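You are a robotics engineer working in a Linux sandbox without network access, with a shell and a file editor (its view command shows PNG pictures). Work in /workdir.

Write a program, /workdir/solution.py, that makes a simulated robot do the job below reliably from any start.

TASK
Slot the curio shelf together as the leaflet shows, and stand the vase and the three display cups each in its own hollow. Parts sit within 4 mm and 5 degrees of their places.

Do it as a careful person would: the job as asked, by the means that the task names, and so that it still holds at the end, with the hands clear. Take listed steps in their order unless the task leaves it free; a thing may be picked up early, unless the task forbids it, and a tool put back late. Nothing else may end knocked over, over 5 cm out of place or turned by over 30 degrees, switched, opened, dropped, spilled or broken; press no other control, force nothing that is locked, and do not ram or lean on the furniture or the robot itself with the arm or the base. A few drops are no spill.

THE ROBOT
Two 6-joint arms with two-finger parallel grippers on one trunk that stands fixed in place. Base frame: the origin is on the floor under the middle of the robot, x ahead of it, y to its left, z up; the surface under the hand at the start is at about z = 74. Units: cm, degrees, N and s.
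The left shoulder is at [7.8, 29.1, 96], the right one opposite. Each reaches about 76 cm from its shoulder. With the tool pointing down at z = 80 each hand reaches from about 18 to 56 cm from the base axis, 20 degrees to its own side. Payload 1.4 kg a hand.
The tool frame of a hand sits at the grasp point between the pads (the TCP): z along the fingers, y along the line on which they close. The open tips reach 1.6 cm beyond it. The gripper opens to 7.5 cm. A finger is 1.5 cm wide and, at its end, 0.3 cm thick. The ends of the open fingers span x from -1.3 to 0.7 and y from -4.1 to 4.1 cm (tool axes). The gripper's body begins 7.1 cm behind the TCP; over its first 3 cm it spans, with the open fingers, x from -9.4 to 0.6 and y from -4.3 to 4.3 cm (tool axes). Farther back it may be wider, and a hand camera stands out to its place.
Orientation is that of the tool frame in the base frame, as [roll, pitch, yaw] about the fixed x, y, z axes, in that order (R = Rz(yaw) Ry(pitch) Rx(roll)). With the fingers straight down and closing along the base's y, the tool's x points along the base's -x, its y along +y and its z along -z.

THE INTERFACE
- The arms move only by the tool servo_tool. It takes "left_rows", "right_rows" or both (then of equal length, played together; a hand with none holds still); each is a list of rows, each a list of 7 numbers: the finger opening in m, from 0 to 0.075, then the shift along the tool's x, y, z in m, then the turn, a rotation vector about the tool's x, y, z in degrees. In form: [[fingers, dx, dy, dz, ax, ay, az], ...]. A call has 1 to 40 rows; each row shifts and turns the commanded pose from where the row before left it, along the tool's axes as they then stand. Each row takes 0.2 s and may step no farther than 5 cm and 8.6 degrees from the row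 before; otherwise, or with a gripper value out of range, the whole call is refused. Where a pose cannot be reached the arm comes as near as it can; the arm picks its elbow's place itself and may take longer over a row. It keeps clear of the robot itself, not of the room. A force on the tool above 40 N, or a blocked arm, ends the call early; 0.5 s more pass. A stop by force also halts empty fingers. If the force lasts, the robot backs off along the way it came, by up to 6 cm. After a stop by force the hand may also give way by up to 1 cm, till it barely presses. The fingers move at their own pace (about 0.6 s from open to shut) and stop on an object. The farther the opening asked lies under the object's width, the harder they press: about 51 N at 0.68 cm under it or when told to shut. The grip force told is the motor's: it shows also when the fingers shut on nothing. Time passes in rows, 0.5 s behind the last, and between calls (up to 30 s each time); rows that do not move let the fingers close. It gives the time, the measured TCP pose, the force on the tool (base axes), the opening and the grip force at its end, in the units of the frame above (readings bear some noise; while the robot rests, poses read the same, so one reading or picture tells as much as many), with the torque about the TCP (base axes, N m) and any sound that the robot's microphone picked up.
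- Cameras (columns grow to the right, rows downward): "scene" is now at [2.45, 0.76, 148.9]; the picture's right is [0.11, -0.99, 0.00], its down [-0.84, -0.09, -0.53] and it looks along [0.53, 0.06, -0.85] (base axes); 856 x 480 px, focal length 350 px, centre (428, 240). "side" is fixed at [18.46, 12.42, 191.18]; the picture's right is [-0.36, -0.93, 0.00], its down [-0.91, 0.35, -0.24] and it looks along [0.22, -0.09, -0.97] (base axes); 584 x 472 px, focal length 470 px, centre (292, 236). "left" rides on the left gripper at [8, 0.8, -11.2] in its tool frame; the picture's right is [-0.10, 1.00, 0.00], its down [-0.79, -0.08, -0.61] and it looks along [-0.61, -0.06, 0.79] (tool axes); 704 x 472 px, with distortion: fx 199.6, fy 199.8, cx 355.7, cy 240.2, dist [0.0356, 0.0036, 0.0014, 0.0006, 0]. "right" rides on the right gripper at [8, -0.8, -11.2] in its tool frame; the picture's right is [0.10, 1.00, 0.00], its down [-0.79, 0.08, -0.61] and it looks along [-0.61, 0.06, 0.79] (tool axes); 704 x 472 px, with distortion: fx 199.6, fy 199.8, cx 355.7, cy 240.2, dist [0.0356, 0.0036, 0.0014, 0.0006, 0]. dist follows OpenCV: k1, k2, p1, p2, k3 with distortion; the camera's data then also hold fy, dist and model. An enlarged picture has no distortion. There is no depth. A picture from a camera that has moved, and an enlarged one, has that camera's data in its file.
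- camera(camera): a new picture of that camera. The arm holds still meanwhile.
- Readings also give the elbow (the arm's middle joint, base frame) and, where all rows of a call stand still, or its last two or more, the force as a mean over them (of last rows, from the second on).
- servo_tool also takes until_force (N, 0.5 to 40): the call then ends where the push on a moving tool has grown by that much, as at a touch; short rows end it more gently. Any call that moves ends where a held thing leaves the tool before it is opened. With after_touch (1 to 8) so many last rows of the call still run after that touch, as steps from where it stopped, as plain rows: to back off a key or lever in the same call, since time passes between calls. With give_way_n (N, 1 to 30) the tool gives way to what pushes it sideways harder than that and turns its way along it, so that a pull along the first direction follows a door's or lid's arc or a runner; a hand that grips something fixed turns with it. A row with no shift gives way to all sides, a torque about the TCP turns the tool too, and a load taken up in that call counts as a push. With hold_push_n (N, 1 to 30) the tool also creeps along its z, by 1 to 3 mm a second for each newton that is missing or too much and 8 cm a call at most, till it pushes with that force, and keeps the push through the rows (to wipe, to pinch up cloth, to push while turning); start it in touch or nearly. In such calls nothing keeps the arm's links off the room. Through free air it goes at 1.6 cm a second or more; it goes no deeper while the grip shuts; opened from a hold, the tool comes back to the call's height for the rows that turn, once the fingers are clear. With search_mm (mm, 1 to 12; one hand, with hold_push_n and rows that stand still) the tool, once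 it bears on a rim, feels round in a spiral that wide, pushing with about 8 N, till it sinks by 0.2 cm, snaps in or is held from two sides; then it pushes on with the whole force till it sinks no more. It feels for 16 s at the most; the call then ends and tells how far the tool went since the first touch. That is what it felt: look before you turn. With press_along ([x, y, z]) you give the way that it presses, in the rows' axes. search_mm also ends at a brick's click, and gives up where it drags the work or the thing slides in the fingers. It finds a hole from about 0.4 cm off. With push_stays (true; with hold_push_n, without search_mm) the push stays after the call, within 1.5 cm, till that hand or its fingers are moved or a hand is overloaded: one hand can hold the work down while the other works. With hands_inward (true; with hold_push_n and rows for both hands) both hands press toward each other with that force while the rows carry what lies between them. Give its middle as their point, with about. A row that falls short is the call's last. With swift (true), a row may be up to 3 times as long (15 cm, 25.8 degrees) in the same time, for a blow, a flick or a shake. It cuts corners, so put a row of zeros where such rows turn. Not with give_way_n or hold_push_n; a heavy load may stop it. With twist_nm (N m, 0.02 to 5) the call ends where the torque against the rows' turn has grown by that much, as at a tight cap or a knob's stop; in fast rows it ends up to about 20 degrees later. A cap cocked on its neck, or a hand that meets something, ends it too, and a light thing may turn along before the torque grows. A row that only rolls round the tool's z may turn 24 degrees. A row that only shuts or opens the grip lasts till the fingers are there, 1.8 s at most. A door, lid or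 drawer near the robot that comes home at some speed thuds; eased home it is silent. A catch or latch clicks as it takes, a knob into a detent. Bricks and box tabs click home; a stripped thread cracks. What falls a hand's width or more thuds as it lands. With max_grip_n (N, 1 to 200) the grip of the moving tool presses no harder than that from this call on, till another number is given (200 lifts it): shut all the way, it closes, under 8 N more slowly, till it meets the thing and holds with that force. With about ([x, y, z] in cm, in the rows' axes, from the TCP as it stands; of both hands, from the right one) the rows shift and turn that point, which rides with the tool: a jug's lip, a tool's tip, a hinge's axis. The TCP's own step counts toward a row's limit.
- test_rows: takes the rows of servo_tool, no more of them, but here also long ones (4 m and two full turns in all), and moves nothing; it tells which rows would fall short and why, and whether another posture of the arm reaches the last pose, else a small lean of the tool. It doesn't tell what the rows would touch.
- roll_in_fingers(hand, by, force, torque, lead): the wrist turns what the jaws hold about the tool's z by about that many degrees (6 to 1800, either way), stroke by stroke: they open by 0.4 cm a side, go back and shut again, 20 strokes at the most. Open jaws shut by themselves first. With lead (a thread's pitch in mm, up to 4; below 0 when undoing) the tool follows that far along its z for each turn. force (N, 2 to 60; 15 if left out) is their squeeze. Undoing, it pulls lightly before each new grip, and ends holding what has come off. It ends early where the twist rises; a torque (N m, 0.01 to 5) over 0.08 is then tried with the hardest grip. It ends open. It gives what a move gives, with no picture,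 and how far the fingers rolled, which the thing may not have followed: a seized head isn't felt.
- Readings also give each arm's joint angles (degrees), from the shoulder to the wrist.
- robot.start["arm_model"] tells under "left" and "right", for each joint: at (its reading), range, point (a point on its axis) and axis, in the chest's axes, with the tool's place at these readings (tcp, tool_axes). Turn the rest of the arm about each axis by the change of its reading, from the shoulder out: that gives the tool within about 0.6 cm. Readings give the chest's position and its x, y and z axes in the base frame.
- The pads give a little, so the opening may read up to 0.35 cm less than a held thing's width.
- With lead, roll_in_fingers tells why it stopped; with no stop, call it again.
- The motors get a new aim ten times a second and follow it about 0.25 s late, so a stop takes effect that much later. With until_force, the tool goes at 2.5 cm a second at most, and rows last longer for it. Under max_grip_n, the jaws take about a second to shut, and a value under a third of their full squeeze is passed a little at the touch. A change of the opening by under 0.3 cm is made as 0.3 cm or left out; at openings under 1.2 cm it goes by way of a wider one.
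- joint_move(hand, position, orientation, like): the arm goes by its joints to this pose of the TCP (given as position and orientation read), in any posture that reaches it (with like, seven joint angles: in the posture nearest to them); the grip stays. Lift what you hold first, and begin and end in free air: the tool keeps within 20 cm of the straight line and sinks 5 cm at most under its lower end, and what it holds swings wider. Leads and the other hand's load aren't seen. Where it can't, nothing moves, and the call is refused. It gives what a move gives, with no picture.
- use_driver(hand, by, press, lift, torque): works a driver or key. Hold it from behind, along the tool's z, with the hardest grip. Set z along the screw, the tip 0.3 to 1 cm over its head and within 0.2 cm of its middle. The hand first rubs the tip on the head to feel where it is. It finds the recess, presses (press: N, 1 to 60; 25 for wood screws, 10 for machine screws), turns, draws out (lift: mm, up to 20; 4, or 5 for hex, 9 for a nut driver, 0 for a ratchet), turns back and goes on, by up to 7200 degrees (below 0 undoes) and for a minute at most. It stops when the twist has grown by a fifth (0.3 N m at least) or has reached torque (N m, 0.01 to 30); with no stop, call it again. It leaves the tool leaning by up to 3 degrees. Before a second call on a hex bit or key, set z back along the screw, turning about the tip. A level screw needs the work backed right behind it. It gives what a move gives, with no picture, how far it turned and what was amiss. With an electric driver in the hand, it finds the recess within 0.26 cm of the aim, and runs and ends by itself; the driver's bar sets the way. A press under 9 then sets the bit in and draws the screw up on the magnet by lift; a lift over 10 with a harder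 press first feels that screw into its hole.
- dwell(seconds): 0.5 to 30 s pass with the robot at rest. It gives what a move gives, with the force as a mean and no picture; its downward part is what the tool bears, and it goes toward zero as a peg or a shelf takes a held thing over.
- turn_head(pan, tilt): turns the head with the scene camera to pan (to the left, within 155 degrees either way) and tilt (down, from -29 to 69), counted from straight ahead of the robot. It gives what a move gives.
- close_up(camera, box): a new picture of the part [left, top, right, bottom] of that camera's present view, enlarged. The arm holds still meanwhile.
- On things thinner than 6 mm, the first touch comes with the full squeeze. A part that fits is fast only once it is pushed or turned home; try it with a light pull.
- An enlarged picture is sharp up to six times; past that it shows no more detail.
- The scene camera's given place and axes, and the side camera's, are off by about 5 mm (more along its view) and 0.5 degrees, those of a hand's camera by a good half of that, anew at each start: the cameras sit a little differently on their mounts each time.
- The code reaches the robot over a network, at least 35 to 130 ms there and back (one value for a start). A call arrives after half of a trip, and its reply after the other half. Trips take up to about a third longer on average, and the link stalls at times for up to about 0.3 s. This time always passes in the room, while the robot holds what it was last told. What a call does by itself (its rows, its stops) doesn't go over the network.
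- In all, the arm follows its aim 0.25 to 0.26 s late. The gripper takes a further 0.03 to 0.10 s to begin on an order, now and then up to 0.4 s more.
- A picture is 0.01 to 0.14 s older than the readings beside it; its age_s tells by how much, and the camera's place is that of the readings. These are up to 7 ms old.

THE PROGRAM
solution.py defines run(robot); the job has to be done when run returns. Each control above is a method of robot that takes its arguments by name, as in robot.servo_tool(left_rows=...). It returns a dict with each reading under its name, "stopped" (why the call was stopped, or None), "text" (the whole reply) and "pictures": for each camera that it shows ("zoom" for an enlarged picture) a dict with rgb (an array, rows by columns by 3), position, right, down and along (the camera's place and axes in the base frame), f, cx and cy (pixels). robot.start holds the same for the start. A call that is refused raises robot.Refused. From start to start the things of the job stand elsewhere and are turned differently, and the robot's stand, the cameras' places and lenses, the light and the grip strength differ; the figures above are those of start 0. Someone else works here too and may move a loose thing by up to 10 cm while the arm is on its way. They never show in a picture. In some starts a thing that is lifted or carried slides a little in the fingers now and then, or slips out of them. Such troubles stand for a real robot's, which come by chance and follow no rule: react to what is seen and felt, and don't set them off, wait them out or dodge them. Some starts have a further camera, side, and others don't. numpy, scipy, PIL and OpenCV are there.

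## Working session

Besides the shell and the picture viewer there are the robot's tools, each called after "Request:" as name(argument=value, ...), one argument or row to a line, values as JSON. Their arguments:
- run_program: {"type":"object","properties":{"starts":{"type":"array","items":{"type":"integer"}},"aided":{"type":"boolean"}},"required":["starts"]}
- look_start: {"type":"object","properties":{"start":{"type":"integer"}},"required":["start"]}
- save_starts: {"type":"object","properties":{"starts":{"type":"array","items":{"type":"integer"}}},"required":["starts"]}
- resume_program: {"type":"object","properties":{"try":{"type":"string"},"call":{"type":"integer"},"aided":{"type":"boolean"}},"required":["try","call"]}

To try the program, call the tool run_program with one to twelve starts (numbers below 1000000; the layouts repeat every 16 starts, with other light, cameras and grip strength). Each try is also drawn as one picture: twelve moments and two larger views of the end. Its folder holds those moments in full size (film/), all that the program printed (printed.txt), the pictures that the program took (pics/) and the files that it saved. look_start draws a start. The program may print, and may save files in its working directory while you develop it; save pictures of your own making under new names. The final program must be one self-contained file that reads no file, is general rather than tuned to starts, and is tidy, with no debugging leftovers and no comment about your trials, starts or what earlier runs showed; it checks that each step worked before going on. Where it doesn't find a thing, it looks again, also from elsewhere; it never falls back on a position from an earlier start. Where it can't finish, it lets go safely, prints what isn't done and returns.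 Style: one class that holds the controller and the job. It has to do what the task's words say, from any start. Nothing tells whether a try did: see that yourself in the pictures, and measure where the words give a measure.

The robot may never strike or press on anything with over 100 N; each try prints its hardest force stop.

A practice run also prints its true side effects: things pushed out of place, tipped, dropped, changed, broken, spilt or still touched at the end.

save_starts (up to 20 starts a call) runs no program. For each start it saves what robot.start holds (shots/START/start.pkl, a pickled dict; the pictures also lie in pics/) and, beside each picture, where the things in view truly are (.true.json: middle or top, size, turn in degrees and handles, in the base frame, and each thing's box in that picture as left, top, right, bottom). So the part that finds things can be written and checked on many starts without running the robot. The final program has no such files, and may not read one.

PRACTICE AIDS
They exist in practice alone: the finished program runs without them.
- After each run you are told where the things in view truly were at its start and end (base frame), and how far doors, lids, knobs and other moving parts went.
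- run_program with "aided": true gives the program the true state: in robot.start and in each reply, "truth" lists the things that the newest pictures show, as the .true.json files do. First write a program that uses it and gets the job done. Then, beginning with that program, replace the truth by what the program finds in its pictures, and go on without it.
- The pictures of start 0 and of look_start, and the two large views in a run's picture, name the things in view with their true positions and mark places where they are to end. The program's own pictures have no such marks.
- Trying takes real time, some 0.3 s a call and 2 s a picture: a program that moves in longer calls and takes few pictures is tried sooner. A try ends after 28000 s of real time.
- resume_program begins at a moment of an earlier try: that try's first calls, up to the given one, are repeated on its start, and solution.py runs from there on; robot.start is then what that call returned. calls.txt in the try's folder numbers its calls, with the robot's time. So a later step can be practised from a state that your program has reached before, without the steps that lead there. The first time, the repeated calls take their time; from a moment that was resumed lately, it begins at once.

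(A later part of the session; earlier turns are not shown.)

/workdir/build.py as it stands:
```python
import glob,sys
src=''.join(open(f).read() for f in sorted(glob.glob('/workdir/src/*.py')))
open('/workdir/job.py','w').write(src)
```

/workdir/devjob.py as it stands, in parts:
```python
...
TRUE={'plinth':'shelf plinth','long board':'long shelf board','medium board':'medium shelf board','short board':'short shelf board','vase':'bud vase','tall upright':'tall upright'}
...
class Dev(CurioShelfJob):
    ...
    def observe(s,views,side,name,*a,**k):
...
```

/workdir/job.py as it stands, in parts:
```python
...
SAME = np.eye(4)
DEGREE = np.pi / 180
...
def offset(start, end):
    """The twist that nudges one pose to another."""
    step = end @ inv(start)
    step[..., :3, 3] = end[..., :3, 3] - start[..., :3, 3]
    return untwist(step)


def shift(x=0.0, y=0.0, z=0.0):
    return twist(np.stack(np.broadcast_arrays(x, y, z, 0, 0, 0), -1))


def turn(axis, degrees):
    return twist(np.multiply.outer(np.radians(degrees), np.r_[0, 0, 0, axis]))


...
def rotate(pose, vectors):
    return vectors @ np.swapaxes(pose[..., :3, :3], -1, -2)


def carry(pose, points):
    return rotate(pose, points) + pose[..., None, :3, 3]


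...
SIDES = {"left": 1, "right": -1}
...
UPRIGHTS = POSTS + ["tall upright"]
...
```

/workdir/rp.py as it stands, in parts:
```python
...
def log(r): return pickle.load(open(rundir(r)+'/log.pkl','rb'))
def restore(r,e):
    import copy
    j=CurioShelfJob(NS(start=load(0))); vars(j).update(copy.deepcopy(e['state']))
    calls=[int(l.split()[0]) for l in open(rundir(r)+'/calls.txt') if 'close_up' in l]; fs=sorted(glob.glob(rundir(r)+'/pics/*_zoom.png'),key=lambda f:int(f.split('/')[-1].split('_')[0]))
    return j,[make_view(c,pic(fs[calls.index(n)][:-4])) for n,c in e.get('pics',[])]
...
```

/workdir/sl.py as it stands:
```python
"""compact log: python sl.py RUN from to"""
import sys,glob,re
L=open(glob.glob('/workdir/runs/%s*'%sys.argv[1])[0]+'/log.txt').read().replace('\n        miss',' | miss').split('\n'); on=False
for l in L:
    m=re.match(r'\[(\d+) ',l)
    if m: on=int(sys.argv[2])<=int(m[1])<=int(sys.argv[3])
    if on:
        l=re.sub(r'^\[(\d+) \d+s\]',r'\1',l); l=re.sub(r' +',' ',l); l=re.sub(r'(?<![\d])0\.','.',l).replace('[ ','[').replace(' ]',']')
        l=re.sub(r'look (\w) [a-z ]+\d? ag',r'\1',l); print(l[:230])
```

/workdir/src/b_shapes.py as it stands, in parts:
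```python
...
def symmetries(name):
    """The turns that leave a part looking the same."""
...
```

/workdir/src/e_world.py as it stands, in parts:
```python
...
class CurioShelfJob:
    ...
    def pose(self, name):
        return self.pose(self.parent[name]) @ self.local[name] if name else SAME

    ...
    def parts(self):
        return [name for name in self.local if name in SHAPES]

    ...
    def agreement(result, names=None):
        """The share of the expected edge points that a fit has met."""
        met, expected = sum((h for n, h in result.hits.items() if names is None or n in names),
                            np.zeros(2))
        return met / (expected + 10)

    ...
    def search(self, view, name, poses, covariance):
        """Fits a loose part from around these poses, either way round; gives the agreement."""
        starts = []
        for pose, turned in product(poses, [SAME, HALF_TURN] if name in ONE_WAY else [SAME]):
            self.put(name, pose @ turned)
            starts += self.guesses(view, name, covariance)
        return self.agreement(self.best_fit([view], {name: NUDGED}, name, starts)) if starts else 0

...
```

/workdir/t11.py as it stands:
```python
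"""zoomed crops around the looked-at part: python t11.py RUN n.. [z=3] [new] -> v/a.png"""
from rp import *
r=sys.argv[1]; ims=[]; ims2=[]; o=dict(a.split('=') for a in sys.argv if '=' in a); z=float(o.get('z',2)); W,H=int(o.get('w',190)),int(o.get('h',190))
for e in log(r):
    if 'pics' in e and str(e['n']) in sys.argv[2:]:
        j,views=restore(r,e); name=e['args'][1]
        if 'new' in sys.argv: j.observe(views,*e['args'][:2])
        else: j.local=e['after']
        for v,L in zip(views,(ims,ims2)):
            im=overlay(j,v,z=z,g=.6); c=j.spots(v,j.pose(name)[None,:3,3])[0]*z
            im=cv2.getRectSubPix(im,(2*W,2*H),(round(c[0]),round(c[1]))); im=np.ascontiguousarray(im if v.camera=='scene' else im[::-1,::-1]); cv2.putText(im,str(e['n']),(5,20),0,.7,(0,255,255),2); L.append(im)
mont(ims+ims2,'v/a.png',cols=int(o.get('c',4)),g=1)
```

Request:
run_program(
  starts=[0,4,7,11,12,9],
  aided=true,
)

```text
start 0: the program ran to its end; ended at 319 s after 162 calls; force stops 0; side effects: none; picture: runs/016_start0/film.png
truly, at the start (base frame, cm): shelf plinth middle [55.1, 16.6, 75.3], turned -93.0 degrees; short upright middle [44.3, -11.9, 79.0], turned -84.0 degrees; short upright middle [44.9, -17.8, 79.0], turned -84.0 degrees; short upright middle [45.5, -23.8, 79.0], turned -84.0 degrees; short upright middle [53.9, -10.9, 79.0], turned -84.0 degrees; short upright middle [54.5, -16.9, 79.0], turned -84.0 degrees; tall upright middle [55.1, -22.8, 82.6], turned -84.0 degrees; medium shelf board middle [31.5, 29.3, 74.6], turned -85.0 degrees; display cup middle [50.7, 42.1, 75.5], turned 132.0 degrees; long shelf board middle [41.9, 14.9, 74.6], turned -97.0 degrees; display cup middle [66.2, 53.4, 75.5], turned 97.0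 degrees; short shelf board middle [32.9, -7.0, 74.6], turned -66.0 degrees; display cup middle [40.0, 46.5, 75.5], turned 42.0 degrees; bud vase middle [64.1, 42.1, 78.8], turned 5.0 degrees; notched bearer middle [46.5, -47.2, 75.0], turned 0.0 degrees; drip pan middle [46.5, -36.5, 75.1], turned 0.0 degrees
truly, at the end (base frame, cm): shelf plinth middle [54.9, 16.6, 75.3], turned -93.0 degrees; short upright middle [55.7, 30.1, 79.6], turned -93.0 degrees; short upright middle [44.9, -17.8, 79.0], turned -83.0 degrees; short upright middle [45.6, -23.8, 79.0], turned -83.0 degrees; short upright middle [54.8, 16.1, 79.6], turned -93.0 degrees; short upright middle [54.4, -16.7, 79.0], turned -83.0 degrees; tall upright middle [55.1, -22.6, 82.6], turned -83.0 degrees; medium shelf board middle [31.5, 29.3, 74.6], turned -85.0 degrees; display cup middle [50.7, 42.1, 75.5], turned 132.0 degrees; long shelf board middle [41.9, 14.9, 74.6], turned -97.0 degrees; display cup middle [66.2, 53.4, 75.5], turned 97.0 degrees; short shelf board middle [32.9, -7.0, 74.6], turned -66.0 degrees; display cup middle [40.0, 46.5, 75.5], turned 42.0 degrees; bud vase middle [64.1, 42.1, 78.8], turned 5.0 degrees
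Setback: the tall upright is nowhere to be seen.
[162 305s] SURVEY 4s missing ['tall upright', 'short upright 1', 'short upright 2', 'short upright 3'] built 2 off {}
Setback: the tall upright is nowhere to be seen.
[162 305s] END real 541s

start 4: the program ran to its end; ended at 392 s after 174 calls; force stops 0; side effects: none; picture: runs/016_start4/film.png
truly, at the start (base frame, cm): shelf plinth middle [60.1, 18.4, 75.3], turned 92.0 degrees; short upright middle [43.8, -10.4, 79.0], turned -83.0 degrees; short upright middle [44.5, -16.4, 79.0], turned -83.0 degrees; short upright middle [45.1, -22.3, 79.0], turned -83.0 degrees; short upright middle [53.3, -9.3, 79.0], turned -83.0 degrees; short upright middle [54.0, -15.3, 79.0], turned -83.0 degrees; tall upright middle [54.7, -21.3, 82.6], turned -83.0 degrees; medium shelf board middle [38.5, 28.9, 74.6], turned -91.0 degrees; display cup middle [35.3, 46.6, 75.5], turned 167.0 degrees; long shelf board middle [48.0, 20.8, 74.6], turned -97.0 degrees; display cup middle [53.2, 51.9, 75.5], turned 99.0 degrees; short shelf board middle [42.3, 1.6, 74.6], turned 166.0 degrees; display cup middle [51.5, 43.9, 75.5], turned 75.0 degrees; bud vase middle [81.2, 45.4, 78.8], turned 18.0 degrees; notched bearer middle [51.5, -47.2, 75.0], turned 0.0 degrees; drip pan middle [51.5, -36.5, 75.1], turned 0.0 degrees
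truly, at the end (base frame, cm): shelf plinth middle [60.1, 18.4, 75.3], turned 92.0 degrees; short upright middle [60.7, 5.0, 79.6], turned -88.0 degrees; short upright middle [44.4, -16.4, 79.0], turned -83.0 degrees; short upright middle [45.1, -22.4, 79.0], turned -83.0 degrees; short upright middle [60.1, 18.9, 79.6], turned -88.0 degrees; short upright middle [54.0, -15.3, 79.0], turned -83.0 degrees; tall upright middle [59.6, 31.9, 83.2], turned -88.0 degrees; medium shelf board middle [60.4, 11.9, 83.2], turned 92.0 degrees; display cup middle [35.3, 46.6, 75.5], turned 167.0 degrees; long shelf board middle [48.0, 20.8, 74.6], turned -97.0 degrees; display cup middle [53.2, 51.9, 75.5], turned 99.0 degrees; short shelf board middle [42.3, 1.6, 74.6], turned 166.0 degrees; display cup middle [51.5, 43.9, 75.5], turned 75.0 degrees; bud vase middle [81.2, 45.4, 78.8], turned 18.0 degrees
  File "/workdir/job.py", line 1104, in play
    raise Trouble(f"the {side} arm stopped: {self.reading['stopped'] or 'out of reach'}")
job.Trouble: the left arm stopped: out of reach
[174 391s] END real 514s

start 7: the program ran to its end; ended at 836 s after 428 calls; force stops 0; side effects: none; picture: runs/016_start7/film.png
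truly, at the start (base frame, cm): shelf plinth middle [56.7, -2.1, 75.3], turned -77.0 degrees; short upright middle [43.5, -26.5, 79.0], turned -98.0 degrees; short upright middle [42.7, -32.4, 79.0], turned -98.0 degrees; short upright middle [41.9, -38.3, 79.0], turned -98.0 degrees; short upright middle [53.0, -27.7, 79.0], turned -98.0 degrees; short upright middle [52.2, -33.7, 79.0], turned -98.0 degrees; tall upright middle [51.4, -39.6, 82.6], turned -98.0 degrees; medium shelf board middle [30.8, 9.2, 74.6], turned -93.0 degrees; display cup middle [38.8, 23.6, 75.5], turned -150.0 degrees; long shelf board middle [40.0, 3.7, 74.6], turned -87.0 degrees; display cup middle [32.8, 33.2, 75.5], turned -109.0 degrees; short shelf board middle [29.0, -13.8, 74.6], turned 91.0 degrees; display cup middle [61.1, 27.8, 75.5], turned 41.0 degrees; bud vase middle [48.0, 24.6, 78.8], turned 24.0 degrees; drip pan middle [46.5, -51.5, 75.1], turned 0.0 degrees; notched bearer middle [46.5, -62.2, 75.0], turned 0.0 degrees
truly, at the end (base frame, cm): shelf plinth middle [56.7, -2.1, 75.3], turned -77.0 degrees; short upright middle [53.7, 11.0, 79.6], turned -77.0 degrees; short upright middle [56.6, -1.1, 94.0], turned -77.0 degrees; short upright middle [55.6, 3.1, 86.8], turned -77.0 degrees; short upright middle [56.9, -2.7, 79.6], turned -77.0 degrees; short upright middle [58.9, -10.8, 94.0], turned -77.0 degrees; tall upright middle [59.9, -15.3, 83.2], turned -77.0 degrees; medium shelf board middle [55.3, 4.1, 83.2], turned -77.0 degrees; display cup middle [54.4, 7.9, 85.2], turned 140.0 degrees; long shelf board middle [57.8, -6.1, 90.4], turned -77.0 degrees; display cup middle [57.8, -5.9, 92.2], turned 155.0 degrees; short shelf board middle [57.7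, -6.0, 97.6], turned 103.0 degrees; display cup middle [61.1, 27.8, 75.5], turned 41.0 degrees; bud vase middle [58.5, -8.9, 81.0], turned 27.0 degrees
Setback: the blue cup is out of reach.
[428 828s] SURVEY 1s missing [] built 11 off {'blue cup': [8.6, 1.4, -9.7]}
Setback: the blue cup is out of reach.
[428 828s] END real 991s

start 11: the program ran to its end; ended at 498 s after 255 calls; force stops 0; side effects: cs mid is still touched; picture: runs/016_start11/film.png
truly, at the start (base frame, cm): shelf plinth middle [53.0, 14.0, 75.3], turned -90.0 degrees; short upright middle [53.1, -11.1, 79.0], turned -94.0 degrees; short upright middle [52.6, -17.1, 79.0], turned -94.0 degrees; short upright middle [52.2, -23.1, 79.0], turned -94.0 degrees; short upright middle [62.7, -11.9, 79.0], turned -94.0 degrees; short upright middle [62.2, -17.8, 79.0], turned -94.0 degrees; tall upright middle [61.8, -23.8, 82.6], turned -94.0 degrees; medium shelf board middle [33.0, 17.1, 74.6], turned -101.0 degrees; display cup middle [42.2, 24.3, 75.5], turned -83.0 degrees; long shelf board middle [64.0, 12.0, 74.6], turned 90.0 degrees; display cup middle [35.7, 51.8, 75.5], turned -35.0 degrees; short shelf board middle [32.8, -5.3, 74.6], turned -76.0 degrees; display cup middle [48.4, 39.4, 75.5], turned 125.0 degrees; bud vase middle [62.4, 43.3, 78.8], turned 124.0 degrees; notched bearer middle [46.5, -47.2, 75.0], turned 0.0 degrees; notched bearer middle [46.5, -51.5, 75.0], turned 0.0 degrees
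truly, at the end (base frame, cm): shelf plinth middle [53.3, 14.3, 75.3], turned -90.0 degrees; short upright middle [53.4, 27.8, 79.6], turned -90.0 degrees; short upright middle [53.3, 13.8, 79.6], turned -90.0 degrees; short upright middle [52.1, -23.0, 79.0], turned -94.0 degrees; short upright middle [62.6, -11.8, 79.0], turned -94.0 degrees; short upright middle [62.1, -17.8, 79.0], turned -94.0 degrees; tall upright middle [53.2, 0.8, 83.2], turned -91.0 degrees; medium shelf board middle [33.0, 17.1, 74.6], turned -101.0 degrees; display cup middle [42.2, 24.3, 75.5], turned -83.0 degrees; long shelf board middle [44.4, 19.3, 121.7], turned 90.0 degrees; display cup middle [35.7, 51.8, 75.5], turned -35.0 degrees; short shelf board middle [32.8, -5.3, 74.6], turned -76.0 degrees; display cup middle [48.4, 39.4, 75.5], turned 125.0 degrees; bud vase middle [62.4, 43.3, 78.8], turned 124.0 degrees
Setback: there is no free spot for the long board.
[255 498s] SURVEY 1s missing [] built 3 off {}
Setback: there is no free spot for the long board.
[255 498s] END real 709s

start 12: the program ran to its end; ended at 1066 s after 517 calls; force stops 0; side effects: cs short4 is still touched; picture: runs/016_start12/film.png
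truly, at the start (base frame, cm): shelf plinth middle [49.4, 7.3, 75.3], turned 93.0 degrees; short upright middle [39.8, -17.5, 79.0], turned -74.0 degrees; short upright middle [41.4, -23.3, 79.0], turned -74.0 degrees; short upright middle [43.1, -29.0, 79.0], turned -74.0 degrees; short upright middle [49.1, -14.9, 79.0], turned -74.0 degrees; short upright middle [50.7, -20.7, 79.0], turned -74.0 degrees; tall upright middle [52.3, -26.5, 82.6], turned -74.0 degrees; medium shelf board middle [22.3, 10.0, 74.6], turned -106.0 degrees; display cup middle [42.0, 29.8, 75.5], turned -32.0 degrees; long shelf board middle [36.0, 3.5, 74.6], turned -91.0 degrees; display cup middle [29.8, 41.4, 75.5], turned -80.0 degrees; short shelf board middle [20.1, -9.2, 74.6], turned -103.0 degrees; display cup middle [48.2, 44.0, 75.5], turned -143.0 degrees; bud vase middle [51.3, 34.1, 78.8], turned 152.0 degrees; drip pan middle [36.5, -46.5, 75.1], turned 0.0 degrees; notched bearer middle [36.5, -57.2, 75.0], turned 0.0 degrees
truly, at the end (base frame, cm): shelf plinth middle [49.5, 7.3, 75.3], turned 93.0 degrees; short upright middle [59.6, -0.5, 74.6], turned 139.0 degrees; short upright middle [62.9, 11.4, 78.0], turned -57.0 degrees; short upright middle [49.4, 7.9, 79.6], turned -87.0 degrees; short upright middle [50.2, -6.1, 79.6], turned -87.0 degrees; short upright middle [40.9, -29.0, 126.6], turned -90.0 degrees; tall upright middle [48.7, 20.8, 83.2], turned -87.0 degrees; medium shelf board middle [49.8, 0.9, 83.2], turned 93.0 degrees; display cup middle [58.2, -1.3, 77.3], turned -91.0 degrees; long shelf board middle [57.4, 14.1, 78.6], turned 118.0 degrees; display cup middle [61.7, 20.1, 75.5], turned 38.0 degrees; short shelf board middle [20.1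, -9.2, 74.6], turned -103.0 degrees; display cup middle [48.2, 44.0, 75.5], turned -143.0 degrees; bud vase middle [49.2, 14.3, 81.0], turned 165.0 degrees
Setback: the right arm stopped: stopped in row 27 (right hand): the arm was blocked; the commanded pose is now the measured one.
[517 1066s] SURVEY 6s missing ['medium board', 'short upright 1', 'short upright 3', 'short upright 4', 'short upright 5', 'blue cup', 'yellow cup'] built 2 off {'short upright 2': [0.4, -0.0, 2.1], 'long board': [-1.1, -11.6, -4.0]}
Setback: there is no free spot for the short upright 2.
[517 1066s] END real 1260s

start 9: the program ran to its end; ended at 562 s after 250 calls; force stops 0; side effects: none; picture: runs/016_start9/film.png
truly, at the start (base frame, cm): shelf plinth middle [62.6, 2.3, 75.3], turned -87.0 degrees; short upright middle [38.5, -26.4, 79.0], turned -93.0 degrees; short upright middle [38.1, -32.4, 79.0], turned -93.0 degrees; short upright middle [37.8, -38.4, 79.0], turned -93.0 degrees; short upright middle [48.0, -26.9, 79.0], turned -93.0 degrees; short upright middle [47.7, -32.9, 79.0], turned -93.0 degrees; tall upright middle [47.4, -38.9, 82.6], turned -93.0 degrees; medium shelf board middle [39.6, 10.1, 74.6], turned -90.0 degrees; display cup middle [61.1, 29.0, 75.5], turned -64.0 degrees; long shelf board middle [49.5, -2.4, 74.6], turned -78.0 degrees; display cup middle [69.0, 23.7, 75.5], turned 85.0 degrees; short shelf board middle [37.2, -12.1, 74.6], turned -79.0 degrees; display cup middle [72.2, 32.2, 75.5], turned 121.0 degrees; bud vase middle [45.6, 31.3, 78.8], turned -1.0 degrees; slotted block middle [42.9, -32.7, 75.0], turned -93.0 degrees; drip pan middle [51.5, -51.5, 75.1], turned 0.0 degrees
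truly, at the end (base frame, cm): shelf plinth middle [62.7, 2.4, 75.3], turned -87.0 degrees; short upright middle [62.0, 15.8, 79.6], turned -87.0 degrees; short upright middle [38.2, -32.3, 79.0], turned -92.0 degrees; short upright middle [37.9, -38.3, 79.0], turned -92.0 degrees; short upright middle [62.7, 1.8, 79.6], turned -87.0 degrees; short upright middle [47.8, -32.7, 79.0], turned -92.0 degrees; tall upright middle [47.5, -38.7, 82.6], turned -93.0 degrees; medium shelf board middle [39.6, 10.1, 74.6], turned -90.0 degrees; display cup middle [61.1, 29.0, 75.5], turned -64.0 degrees; long shelf board middle [49.5, -2.4, 74.6], turned -78.0 degrees; display cup middle [69.0, 23.7, 75.5], turned 85.0 degrees; short shelf board middle [37.2, -12.1, 74.6], turned -79.0 degrees; display cup middle [72.2, 32.2, 75.5], turned 121.0 degrees; bud vase middle [45.6, 31.3, 78.8], turned -1.0 degrees
[249 554s]   look r short upright 4 ag 0.83/0.78 hand [ 0.43 -0.17 -0.11] 0.3° part [-0.35  0.24 -0.  ] 0.6° err [-0.44  0.28 -0.  ] yaw 0.4
        miss 0.45 above [ 0.01 -0.01] lean 0.4  at [-0.35  0.24]
Setback: the short upright 4 doesn't sit right.
[250 562s] END real 725s
```

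```bash
cd /workdir; cat > ev.py <<'E'
"""events: python ev.py RUN [from to]"""
import sys,glob,re
for d in sorted(glob.glob('/workdir/runs/%s*'%sys.argv[1])):
    print('==',d.split('/')[-1]); n=0; out=[]
    for l in open(d+'/log.txt'):
        m=re.match(r'\[(\d+) ',l); n=int(m[1]) if m else n
        if len(sys.argv)>2 and not int(sys.argv[2])<=n<=int(sys.argv[3]): continue
        if re.search('look |miss \d|width|placed;|SURVEY \d+s missing \[\] built \d+ off \{\}',l): continue
        l=re.sub(r'^\[(\d+) \d+s\]',r'\1',l.strip()); l=re.sub(r' +',' ',l); l=re.sub(r' at \[.*?\] q',' q',l); l=l.replace('short upright ','u').replace(' on plinth','').replace('. ',' ').replace('[ ','[')
        l=l.replace('TAKE left','T L').replace('TAKE right','T R').replace('PLACE left','P L').replace('PLACE right','P R')
        out.append(('\n' if l.startswith(('Setback','!!','**','Trace')) else '')+l[:260])
    print('; '.join(out))
E
python ev.py 016_start0; python ev.py 016_start9; python ev.py 016_start4
```

```text
== 016_start0
8 T L u5 w 1.2 q [58 59 64 29 133 52.]; 21 P L u5; 42 T L u4 w 1.2 q [50 65 59 11 135 38.]; 51 P L u4; 63 wiggle; 66 wiggle; 91 wiggle; 94 wiggle; 
Setback: the u4 doesn't go into its place.; 104 SURVEY 4s missing ['tall upright', 'u1', 'u2', 'u3'] built 1 off {}; 104 P L u4; 122 wiggle; 125 wiggle; 150 SURVEY 4s missing ['tall upright', 'u1', 'u2', 'u3'] built 2 off {}; 
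Setback: the tall upright is nowhere to be seen.; 154 SURVEY 3s missing ['tall upright', 'u1', 'u2', 'u3'] built 2 off {}; 
Setback: the tall upright is nowhere to be seen.; 158 SURVEY 4s missing ['tall upright', 'u1', 'u2', 'u3'] built 2 off {}; 
Setback: the tall upright is nowhere to be seen.; 162 SURVEY 4s missing ['tall upright', 'u1', 'u2', 'u3'] built 2 off {}; 
Setback: the tall upright is nowhere to be seen.; 162 END real 541s
== 016_start9
8 T R u5 w 1.2 q [7 32 103 45 90 10.]; 17 HANDOVER u5 [32.46 -5.26 95.86] cost 5.4; 18 T L u5 w 1.2 q [28 28 111 17 24 93.]; 32 P L u5; 41 wiggle; 53 T R u4 w 1.2 q [7 24 146 -49 99 8.]; 64 P R u4; 79 wiggle; 82 wiggle; 95 wiggle; 98 wiggle; 
Setback: the u4 doesn't go into its place.; 108 P R u4; 120 wiggle; 123 wiggle; 139 wiggle; 142 wiggle; 
Setback: the u4 doesn't go into its place.; 152 HANDOVER u4 [39.01 -8.02 89.45] cost 10.0; 153 T L u4 w 5.8 q [41 31 88 31 66 21.]; 164 HANDOVER u4 [39.06 -12.71 100.8 ] cost 4.5; 165 T R u4 w 1.2 q [1 -11 135 -2 42 42.]; 176 P R u4; 185 wiggle; 188 wiggle; 201 wiggle; 204 wiggle; 
Setback: the u4 doesn't go into its place.; 214 P R u4; 223 wiggle; 226 wiggle; 
Setback: the u4 doesn't sit right.; 250 END real 725s
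== 016_start4
8 T L u5 w 1.2 q [57 52 76 24 133 53.]; 17 P L u5; 26 wiggle; 38 T L u4 w 1.2 q [49 63 65 9 135 36.]; 49 P L u4; 70 T R tall upright w 1.2 q [11 32 88 30 92 4.]; 79 HANDOVER tall upright [41.59 11.06 95.94] cost 5.2; 81 T L tall upright w 1.2 q [-4 30 119 11 18 92.]; 99 P L tall upright; 109 wiggle; 121 T L medium board w 5.8 q [8 32 118 30 74 -84.]; 130 HANDOVER medium board [31.61 6.9 99.18] cost 4.9; 131 T R medium board w 1.2 q [37 28 77 47 34 -17.]; 144 P R medium board; 163 T L blue cup w 5.1 q [-42 25 137 -2 51 -58.]; 
Setback: the left arm stopped: stopped in row 25 (left hand): the arm was blocked; the commanded pose is now the measured one.; 
Setback: the left arm stopped: stopped in row 4 (left hand): the arm was blocked; the commanded pose is now the measured one.; 
Setback: the left arm stopped: stopped in row 4 (left hand): the arm was blocked; the commanded pose is now the measured one.; 
Setback: the left arm stopped: stopped in row 4 (left hand): the arm was blocked; the commanded pose is now the measured one.; 
Traceback (most recent call last):; File "/workdir/devjob.py", line 61, in run; try: j.run(); ~~~~~^^; File "/workdir/job.py", line 1535, in run; self.park(side); ~~~~~~~~~^^^^^^; File "/workdir/job.py", line 1145, in park; self.play(side, paced(arm.sign, self.path(side, PARKED), 3), rest=2); ~~~~~~~~~^^^^^^^^^^^^^^^^^^^^^^^^^^^^^^^^^^^^^^^^^^^^^^^^^^^^^^^^^^^; File "/workdir/job.py", line 1104, in play; raise Trouble(f"the {side} arm stopped: {self.reading['stopped'] or 'out of reach'}"); job.Trouble: the left arm stopped: out of reach; 174 END real 514s/workdir/ev.py:8: SyntaxWarning: invalid escape sequence '\d'
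/workdir/ev.py:8: SyntaxWarning: invalid escape sequence '\d'
  if re.search('look |miss \d|width|placed;|SURVEY \d+s missing \[\] built \d+ off \{\}',l): continue
/workdir/ev.py:8: SyntaxWarning: invalid escape sequence '\d'
  if re.search('look |miss \d|width|placed;|SURVEY \d+s missing \[\] built \d+ off \{\}',l): continue
```

```bash
cd /workdir && sed -i "s/re.search('look/re.search(r'look/" ev.py; python sl.py 016_start9 53 108 | cut -c1-185;  python sl.py 016_start0 42 104 | cut -c1-185
```

```text
53 SURVEY 2s missing [] built 1 off {}
53 TAKE right short upright 4 w 1.2 at [. .52 2.01] q [7. 24. 146. -49. 99. 8.]
55 r .83/.82 hand [-.14 -.08 -.05] .5° part [.02 .01 .] .1°
57 r .85/.83 hand [-.07 -.06 .01] .2° part [.01 .01 -.] .4°
59 r .81/.82 hand [.01 .02 .] .0° part [. . .] .1°
61 r .81/.84 hand [.04 -.04 .03] .1° part [-. . -.01] .2°
62 width 1.12 51.6
64 r .75/.83 hand [-.11 -.05 -.07] .1° part [-.07 .3 -.23] 1.3°
64 PLACE right short upright 4 on plinth
67 r .66/.93 hand [.12 .07 -.14] .6° part [-.01 .01 .04] .3° err [-.03 -.23 .15] yaw -.1 | miss .11 above [4.15 4.15] lean .2 at [-.12 -.05]
70 r .70/.91 hand [.05 .05 -.04] .2° part [.01 .01 .] .3° err [-.01 -.17 .08] yaw -.3 | miss .21 above [1.77 1.8] lean .5 at [.11 .2]
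73 r .63/.90 hand [.02 -.01 .02] .1° part [. -.01 -.01] .1° err [-.07 -.18 .09] yaw .1 | miss .30 above [2.08 2.1] lean .5 at [-.17 -.2]
76 r .65/.90 hand [-. -.05 .08] .1° part [. . .] .1° err [.01 -.26 .09] yaw .2 | miss .18 above [2.2 2.18] lean .4 at [-.07 .12]
79 r .66/.89 hand [-.03 .06 -.] .1° part [.02 -. -.04] .7° err [-.05 -.21 .06] yaw -.0 | miss .20 above [1.47 1.45] lean .5 at [-.03 .17]
79 wiggle
82 r .65/.87 hand [.04 -.1 -.04] .4° part [-.04 -. -.15] 1.2° err [-.09 -.05 .16] yaw .3 | miss .53 above [1.58 1.54] lean .9 at [-.26 .43]
82 wiggle
85 r .75/.88 hand [-.01 -. .02] .1° part [.09 .02 .28] 4.3° err [-.07 .15 -.05] yaw .1 | miss .50 above [1.26 1.45] lean 3.5 at [-.34 .64]
89 r .66/.89 hand [-.08 .08 .03] .4° part [-.01 .01 -.04] .6° err [-.08 -.01 .07] yaw -.1 | miss .29 above [4.99 4.94] lean 1.1 at [. -.34]
92 r .74/.88 hand [.1 .02 -.06] .2° part [.02 -. -.02] .3° err [-.11 .05 .01] yaw -.3 | miss .07 above [1.89 1.93] lean .7 at [-.01 .11]
95 r .71/.88 hand [.01 -.02 .07] .2° part [.06 -.01 -.06] 1.1° err [-.06 . .02] yaw -.3 | miss .11 above [1.09 1.15] lean 1.2 at [-.05 .18]
95 wiggle
98 r .72/.86 hand [-.05 .02 -.03] .3° part [-.01 .01 -.06] 1.5° err [-.08 .04 -.01] yaw -.3 | miss .33 above [1.15 1.23] lean 1.6 at [-.27 .33]
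98 wiggle
101 r .67/.86 hand [.01 -.01 -.06] .2° part [.05 -.01 -.06] 1.3° err [-.1 .02 -.02] yaw -.3 | miss .31 above [1.12 1.24] lean 2.3 at [-.28 .3]
Setback: the short upright 4 doesn't go into its place.
108 SURVEY 2s missing [] built 1 off {}
108 PLACE right short upright 4 on plinth
42 SURVEY 2s missing [] built 1 off {}
42 TAKE left short upright 4 w 1.2 at [. .52 2.01] q [50. 65. 59. 11. 135. 38.]
44 l .76/.82 hand [-. -.07 -.07] .4° part [.01 .02 -.] .2°
46 l .67/.77 hand [.04 .04 -.06] .0° part [-.01 .01 -.01] .4°
48 l .68/.78 hand [. -.01 .04] .1° part [.01 -. -.01] .1°
49 width 1.1 51.0
51 l .75/.79 hand [.01 -.05 -.21] .3° part [-.07 . .04] 1.4°
51 PLACE left short upright 4 on plinth
54 l .72/.90 hand [-.11 -.07 .16] .4° part [.2 .04 -.17] 5.1° err [-.13 -.47 .21] yaw -.7 | miss .21 above [4.8 4.47] lean 6.0 at [-.12 -.65]
57 l .66/.90 hand [.21 -.01 -.] .3° part [-.05 -.02 .1] .2° err [-.04 -.18 .2] yaw -.5 | miss .33 above [1.99 2.01] lean .4 at [.03 .35]
60 l .73/.91 hand [.02 -.03 -.01] .0° part [.01 .01 .02] .1° err [-.02 -.21 .15] yaw -.2 | miss .05 above [2.05 2.06] lean .2 at [-.03 .02]
63 l .64/.91 hand [.01 -.01 .08] .1° part [-.06 -.01 -.] .6° err [-. .07 .21] yaw -.8 | miss .56 above [1.44 1.39] lean .8 at [-.02 .5]
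63 wiggle
66 l .63/.89 hand [.09 .3 -.09] .3° part [-.03 -. -.02] .6° err [-.09 .15 .16] yaw -.1 | miss .65 above [.54 .57] lean .7 at [-.02 .68]
66 wiggle
69 l .64/.89 hand [.02 .07 -.01] .1° part [-.03 -.02 .14] .2° err [-.07 .28 .09] yaw -.2 | miss .79 above [.48 .5] lean .5 at [.01 .81]
73 l .70/.87 hand [-.03 -.36 -.] .3° part [.03 .01 .02] 1.2° err [-.04 .18 .16] yaw -.4 | miss .51 above [4.01 4.11] lean 1.8 at [.29 -.27]
76 l .70/.89 hand [.11 -.04 -.01] .2° part [. -.01 .05] .5° err [-. .25 .07] yaw .2 | miss .21 above [2.07 2.07] lean .0 at [.1 .18]
79 l .72/.90 hand [. .03 -.05] .1° part [-. -.01 .] .1° err [-.02 .23 .08] yaw -.1 | miss .24 above [1.87 1.89] lean .4 at [-.21 .05]
82 l .61/.90 hand [. .01 .02] .1° part [.08 .02 -.01] .1° err [.04 .08 .06] yaw -.2 | miss .34 above [1.85 1.86] lean .2 at [.16 -.28]
85 l .75/.90 hand [-. -.05 .] .1° part [-.09 -.01 .07] 3.3° err [-.02 .17 .04] yaw .3 | miss .59 above [2.35 2.15] lean 3.6 at [.08 .3]
88 l .65/.89 hand [.03 -.01 .09] .2° part [.01 -.01 -.01] .5° err [.06 .15 .07] yaw .1 | miss .15 above [1.95 1.98] lean .5 at [-.13 -.04]
91 l .73/.90 hand [.03 .03 -.08] .1° part [.11 .05 -.63] .7° err [-.09 -.34 .29] yaw -.2 | miss .13 above [.63 .55] lean 1.5 at [-.11 -.01]
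91 wiggle
94 l .69/.90 hand [.07 .3 -.06] .3° part [-. .01 .01] .4° err [-.05 -.2 .37] yaw -.2 | miss .10 above [.59 .54] lean 1.3 at [-.06 .03]
94 wiggle
97 l .70/.90 hand [.01 -.03 .04] .1° part [-. . -.01] .2° err [-.06 -.21 .38] yaw -.3 | miss .10 above [.61 .55] lean 1.5 at [-.08 .01]
Setback: the short upright 4 doesn't go into its place.
104 SURVEY 4s missing ['tall upright', 'short upright 1', 'short upright 2', 'short upright 3'] built 1 off {}
104 PLACE left short upright 4 on plinth
```

```bash
cd /workdir && python t11.py 016_start0 48 51 54 60 66 94 z=2.5 w=130 h=330 c=6 && cp v/a.png v/c.png && python t11.py 016_start9 61 64 76 79 95 101 z=2.5 w=130 h=330 c=6 && python -c "
import cv2,numpy as np
a=cv2.imread('v/c.png');b=cv2.imread('v/a.png');cv2.imwrite('v/a.png',np.vstack([a[:660],b[:660]]));cv2.imwrite('v/b.png',np.vstack([a[830:1220,:1040],b[830:1220,:1040]]))"
```

```text
(no output)
```

View /workdir/v/a.png

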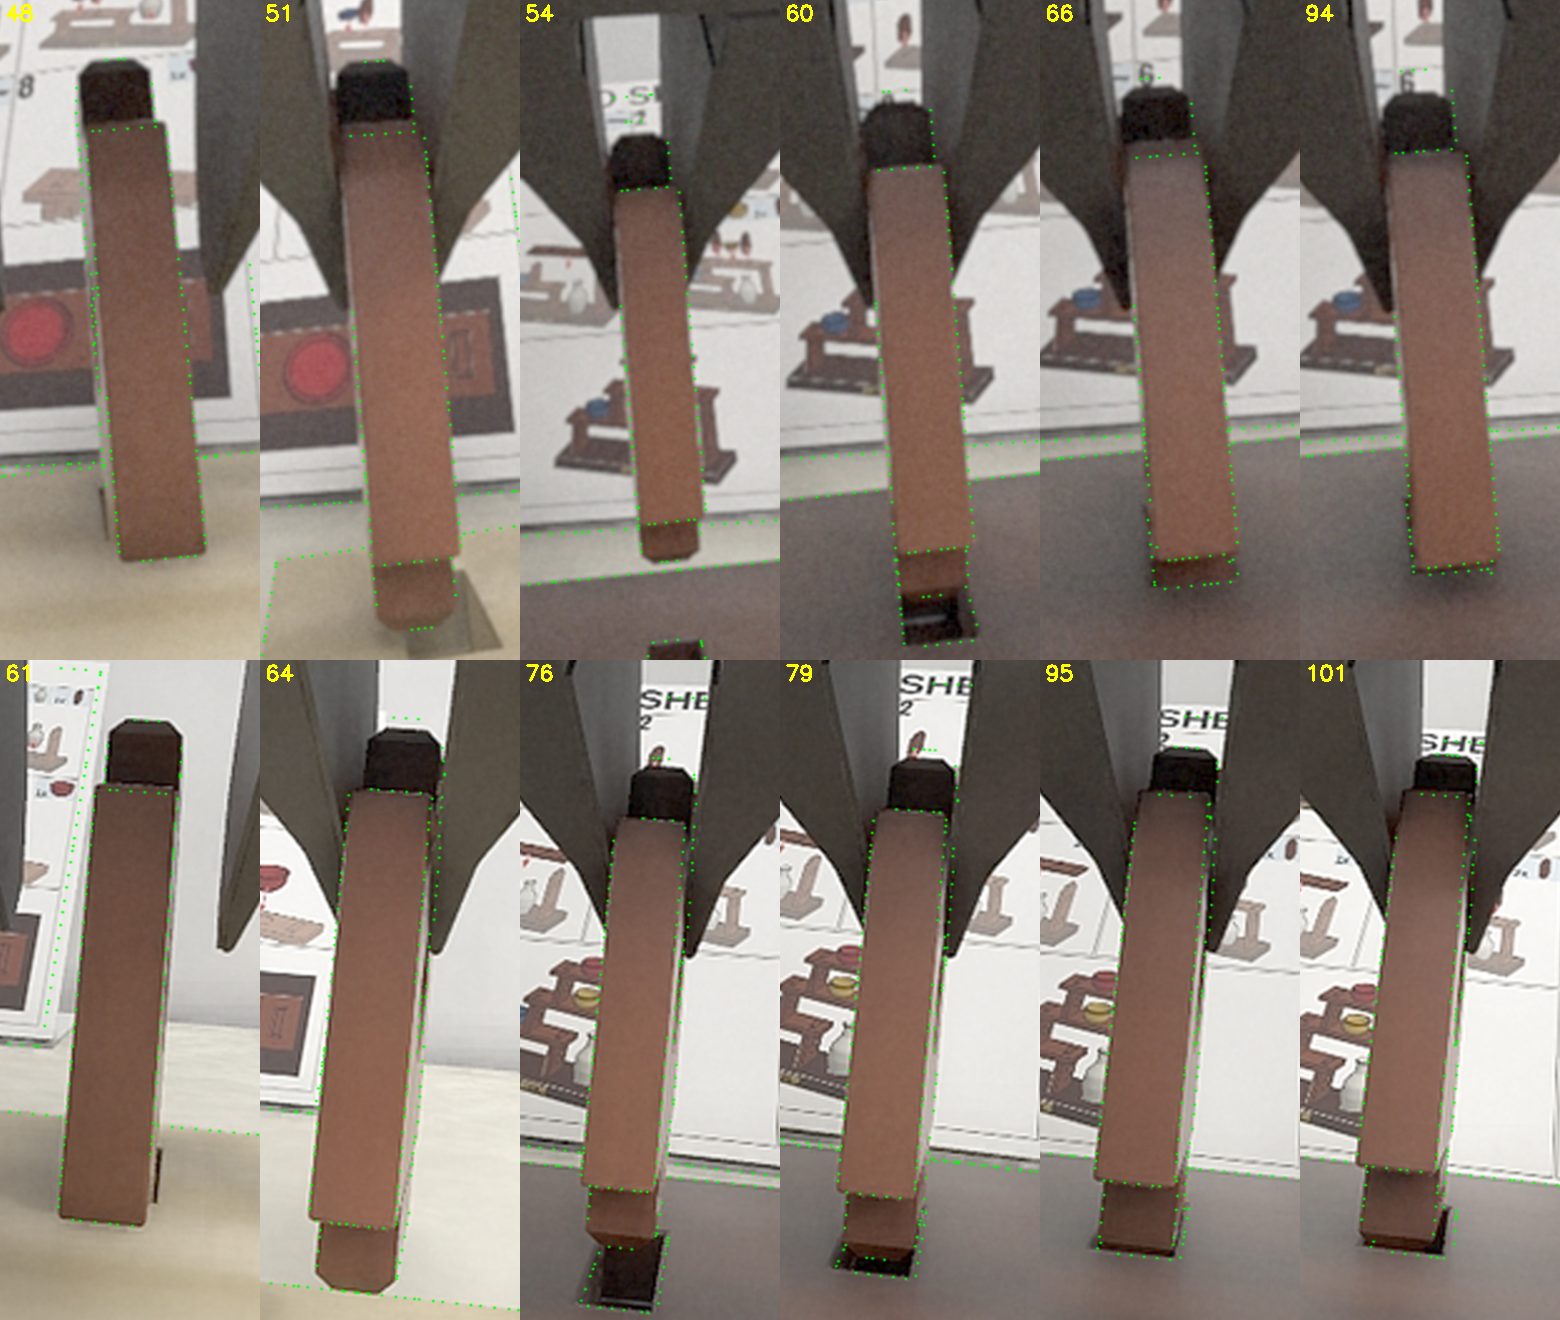

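View /workdir/v/b.png

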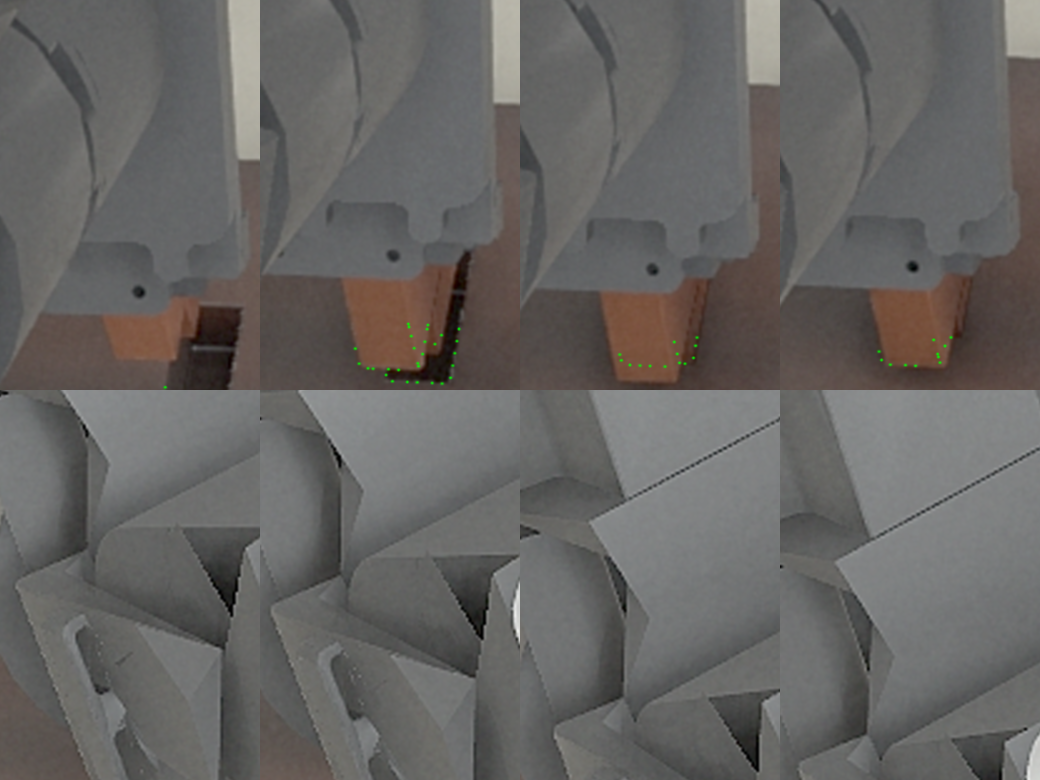

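```bash
cd /workdir
cat > seq.py <<'E'
"""sequential replay of held-part looks with gauge-corrected truth errors: python seq.py [-v] RUN.."""
from rp import *
import devjob,time,os
from multiprocessing import Pool
def tname(n): return devjob.TRUE.get(n,'display cup' if 'cup' in n else n[:13])
def true(j,truth,n,G=SAME):
    c=[t for t in truth if t['name']==tname(n)]
    return min(c,key=lambda t:norm(t['centre']-carry(G,j.pose(n)[None,:3,3])[0])) if c else None
def gauge(j,truth):
    P=[(j.pose(n)[:3,3],np.array(t['centre'])) for n in j.parts() if j.parent[n] not in SIDES and (t:=true(j,truth,n)) and n not in('leaflet','rack')]
    P=np.array([p for p in P if norm(p[0]-p[1])<2.5]); a,b=P[:,0],P[:,1]; w=np.ones(len(a))
    for _ in range(4):
        ma,mb=w@a/w.sum(),w@b/w.sum(); A,B=a-ma,b-mb; th=np.arctan2(w@(A[:,0]*B[:,1]-A[:,1]*B[:,0]),w@(A[:,0]*B[:,0]+A[:,1]*B[:,1]))
        G=shift(*mb)@turn(Z,th/DEGREE)@shift(*-ma); w=1/(1+(norm(carry(G,a)-b,axis=1)/.15)**2)
    return G
def one(r):
    out=[]; mine=None; G=SAME; prev=None; lines=[]; centre={}
    for e in log(r):
        if 'survey' in e:
            j,_=restore(r,e); j.local=e['after']; j.parent={n:j.parent.get(n) for n in j.local}
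            if len(j.parts())>10 and e['state']['built'] and 'plinth' in j.local:
                try: G=gauge(j,e['truth'])
                except Exception: pass
            elif not e['state']['built']:
                for n in UPRIGHTS: j.parent[n]=e['state']['parent'].get(n,'rack')
                G=gauge(j,e['truth'])
        if 'pics' not in e: continue
        side,name=e['args'][:2]
        if e['state']['parent'][name]!=side or not KIND(name): prev=None; continue
        j,views=restore(r,e); old=j.local[name]
        for s in SIDES: j.arms[s].centre=centre.get(s,0.)
        if prev is not None and prev[0]==(side,name):
            S=inv(prev[1])@old; S=min(symmetries(name),key=lambda s:norm(s-S)); j.local[name]=prev[2]@S
        else: j.local[name]=shift(y=centre.get(side,0.))@old
        res=j.observe(views,side,name); prev=((side,name),e['after'][name],j.local[name]); centre[side]=j.arms[side].centre
        t=true(j,e['truth'],name,G); P=true(j,e['truth'],'plinth',G)
        if t and P and len(views)>1:
            Pp=carry(G,j.pose('plinth')[None,:3,3])[0]; d=Pp-P['centre']; d=d*(np.abs(d)>.12)
            err=rotate(inv(G@j.pose('plinth')),carry(G,j.pose(name)[None,:3,3])[0]-t['centre']-d)
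            out.append(np.r_[err,j.agreement(res,[name])]); lines.append('%s %d %s ag %.2f err %s chg %s'%(r,e['n'],name,out[-1][3],err,offset(old,j.local[name])*[1,1,1,57,57,57]))
    return r,np.array(out).reshape(-1,4),lines
K=os.environ.get('K','upright'); KIND=lambda n:K in n
if __name__=='__main__':
    rs=[d.split('/')[-1] for a in sys.argv[1:] if a[0]!='-' for d in sorted(glob.glob('runs/%s*'%a))]
    with Pool(2) as p:
        for r,o,lines in p.imap(one,rs):
            if '-v' in sys.argv: print('\n'.join(l for l,x in zip(lines,o) if '-a' in sys.argv or np.abs(x[:3]).max()>.2))
            if len(o): print(r,len(o),'mean',o.mean(0),'rms',np.sqrt((o[:,:3]**2).mean(0)),'>.2: %d'%(np.abs(o[:,:3]).max(1)>.2).sum(),flush=True)
E
export OMP_NUM_THREADS=1 OPENBLAS_NUM_THREADS=1; time python seq.py 015 016
```

```text
015_start2 29 mean [-0.03 -0.05  0.04  0.77] rms [0.05 0.1  0.09] >.2: 2
016_start0 31 mean [-0.02 -0.05  0.18  0.7 ] rms [0.06 0.21 0.22] >.2: 19
016_start11 51 mean [-0.08  0.23  0.03  0.77] rms [0.1  0.39 0.17] >.2: 30
016_start12 58 mean [-0.05  0.31  0.17  0.68] rms [0.17 0.37 0.35] >.2: 47
016_start4 12 mean [-0.03 -0.09  0.02  0.76] rms [0.06 0.14 0.09] >.2: 3
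016_start7 25 mean [-0.03 -0.12  0.06  0.73] rms [0.06 0.15 0.07] >.2: 6
016_start9 48 mean [-0.11 -0.12  0.09  0.69] rms [0.13 0.17 0.12] >.2: 22
real	1m54.173s
user	3m34.451s
sys	0m0.849s
```

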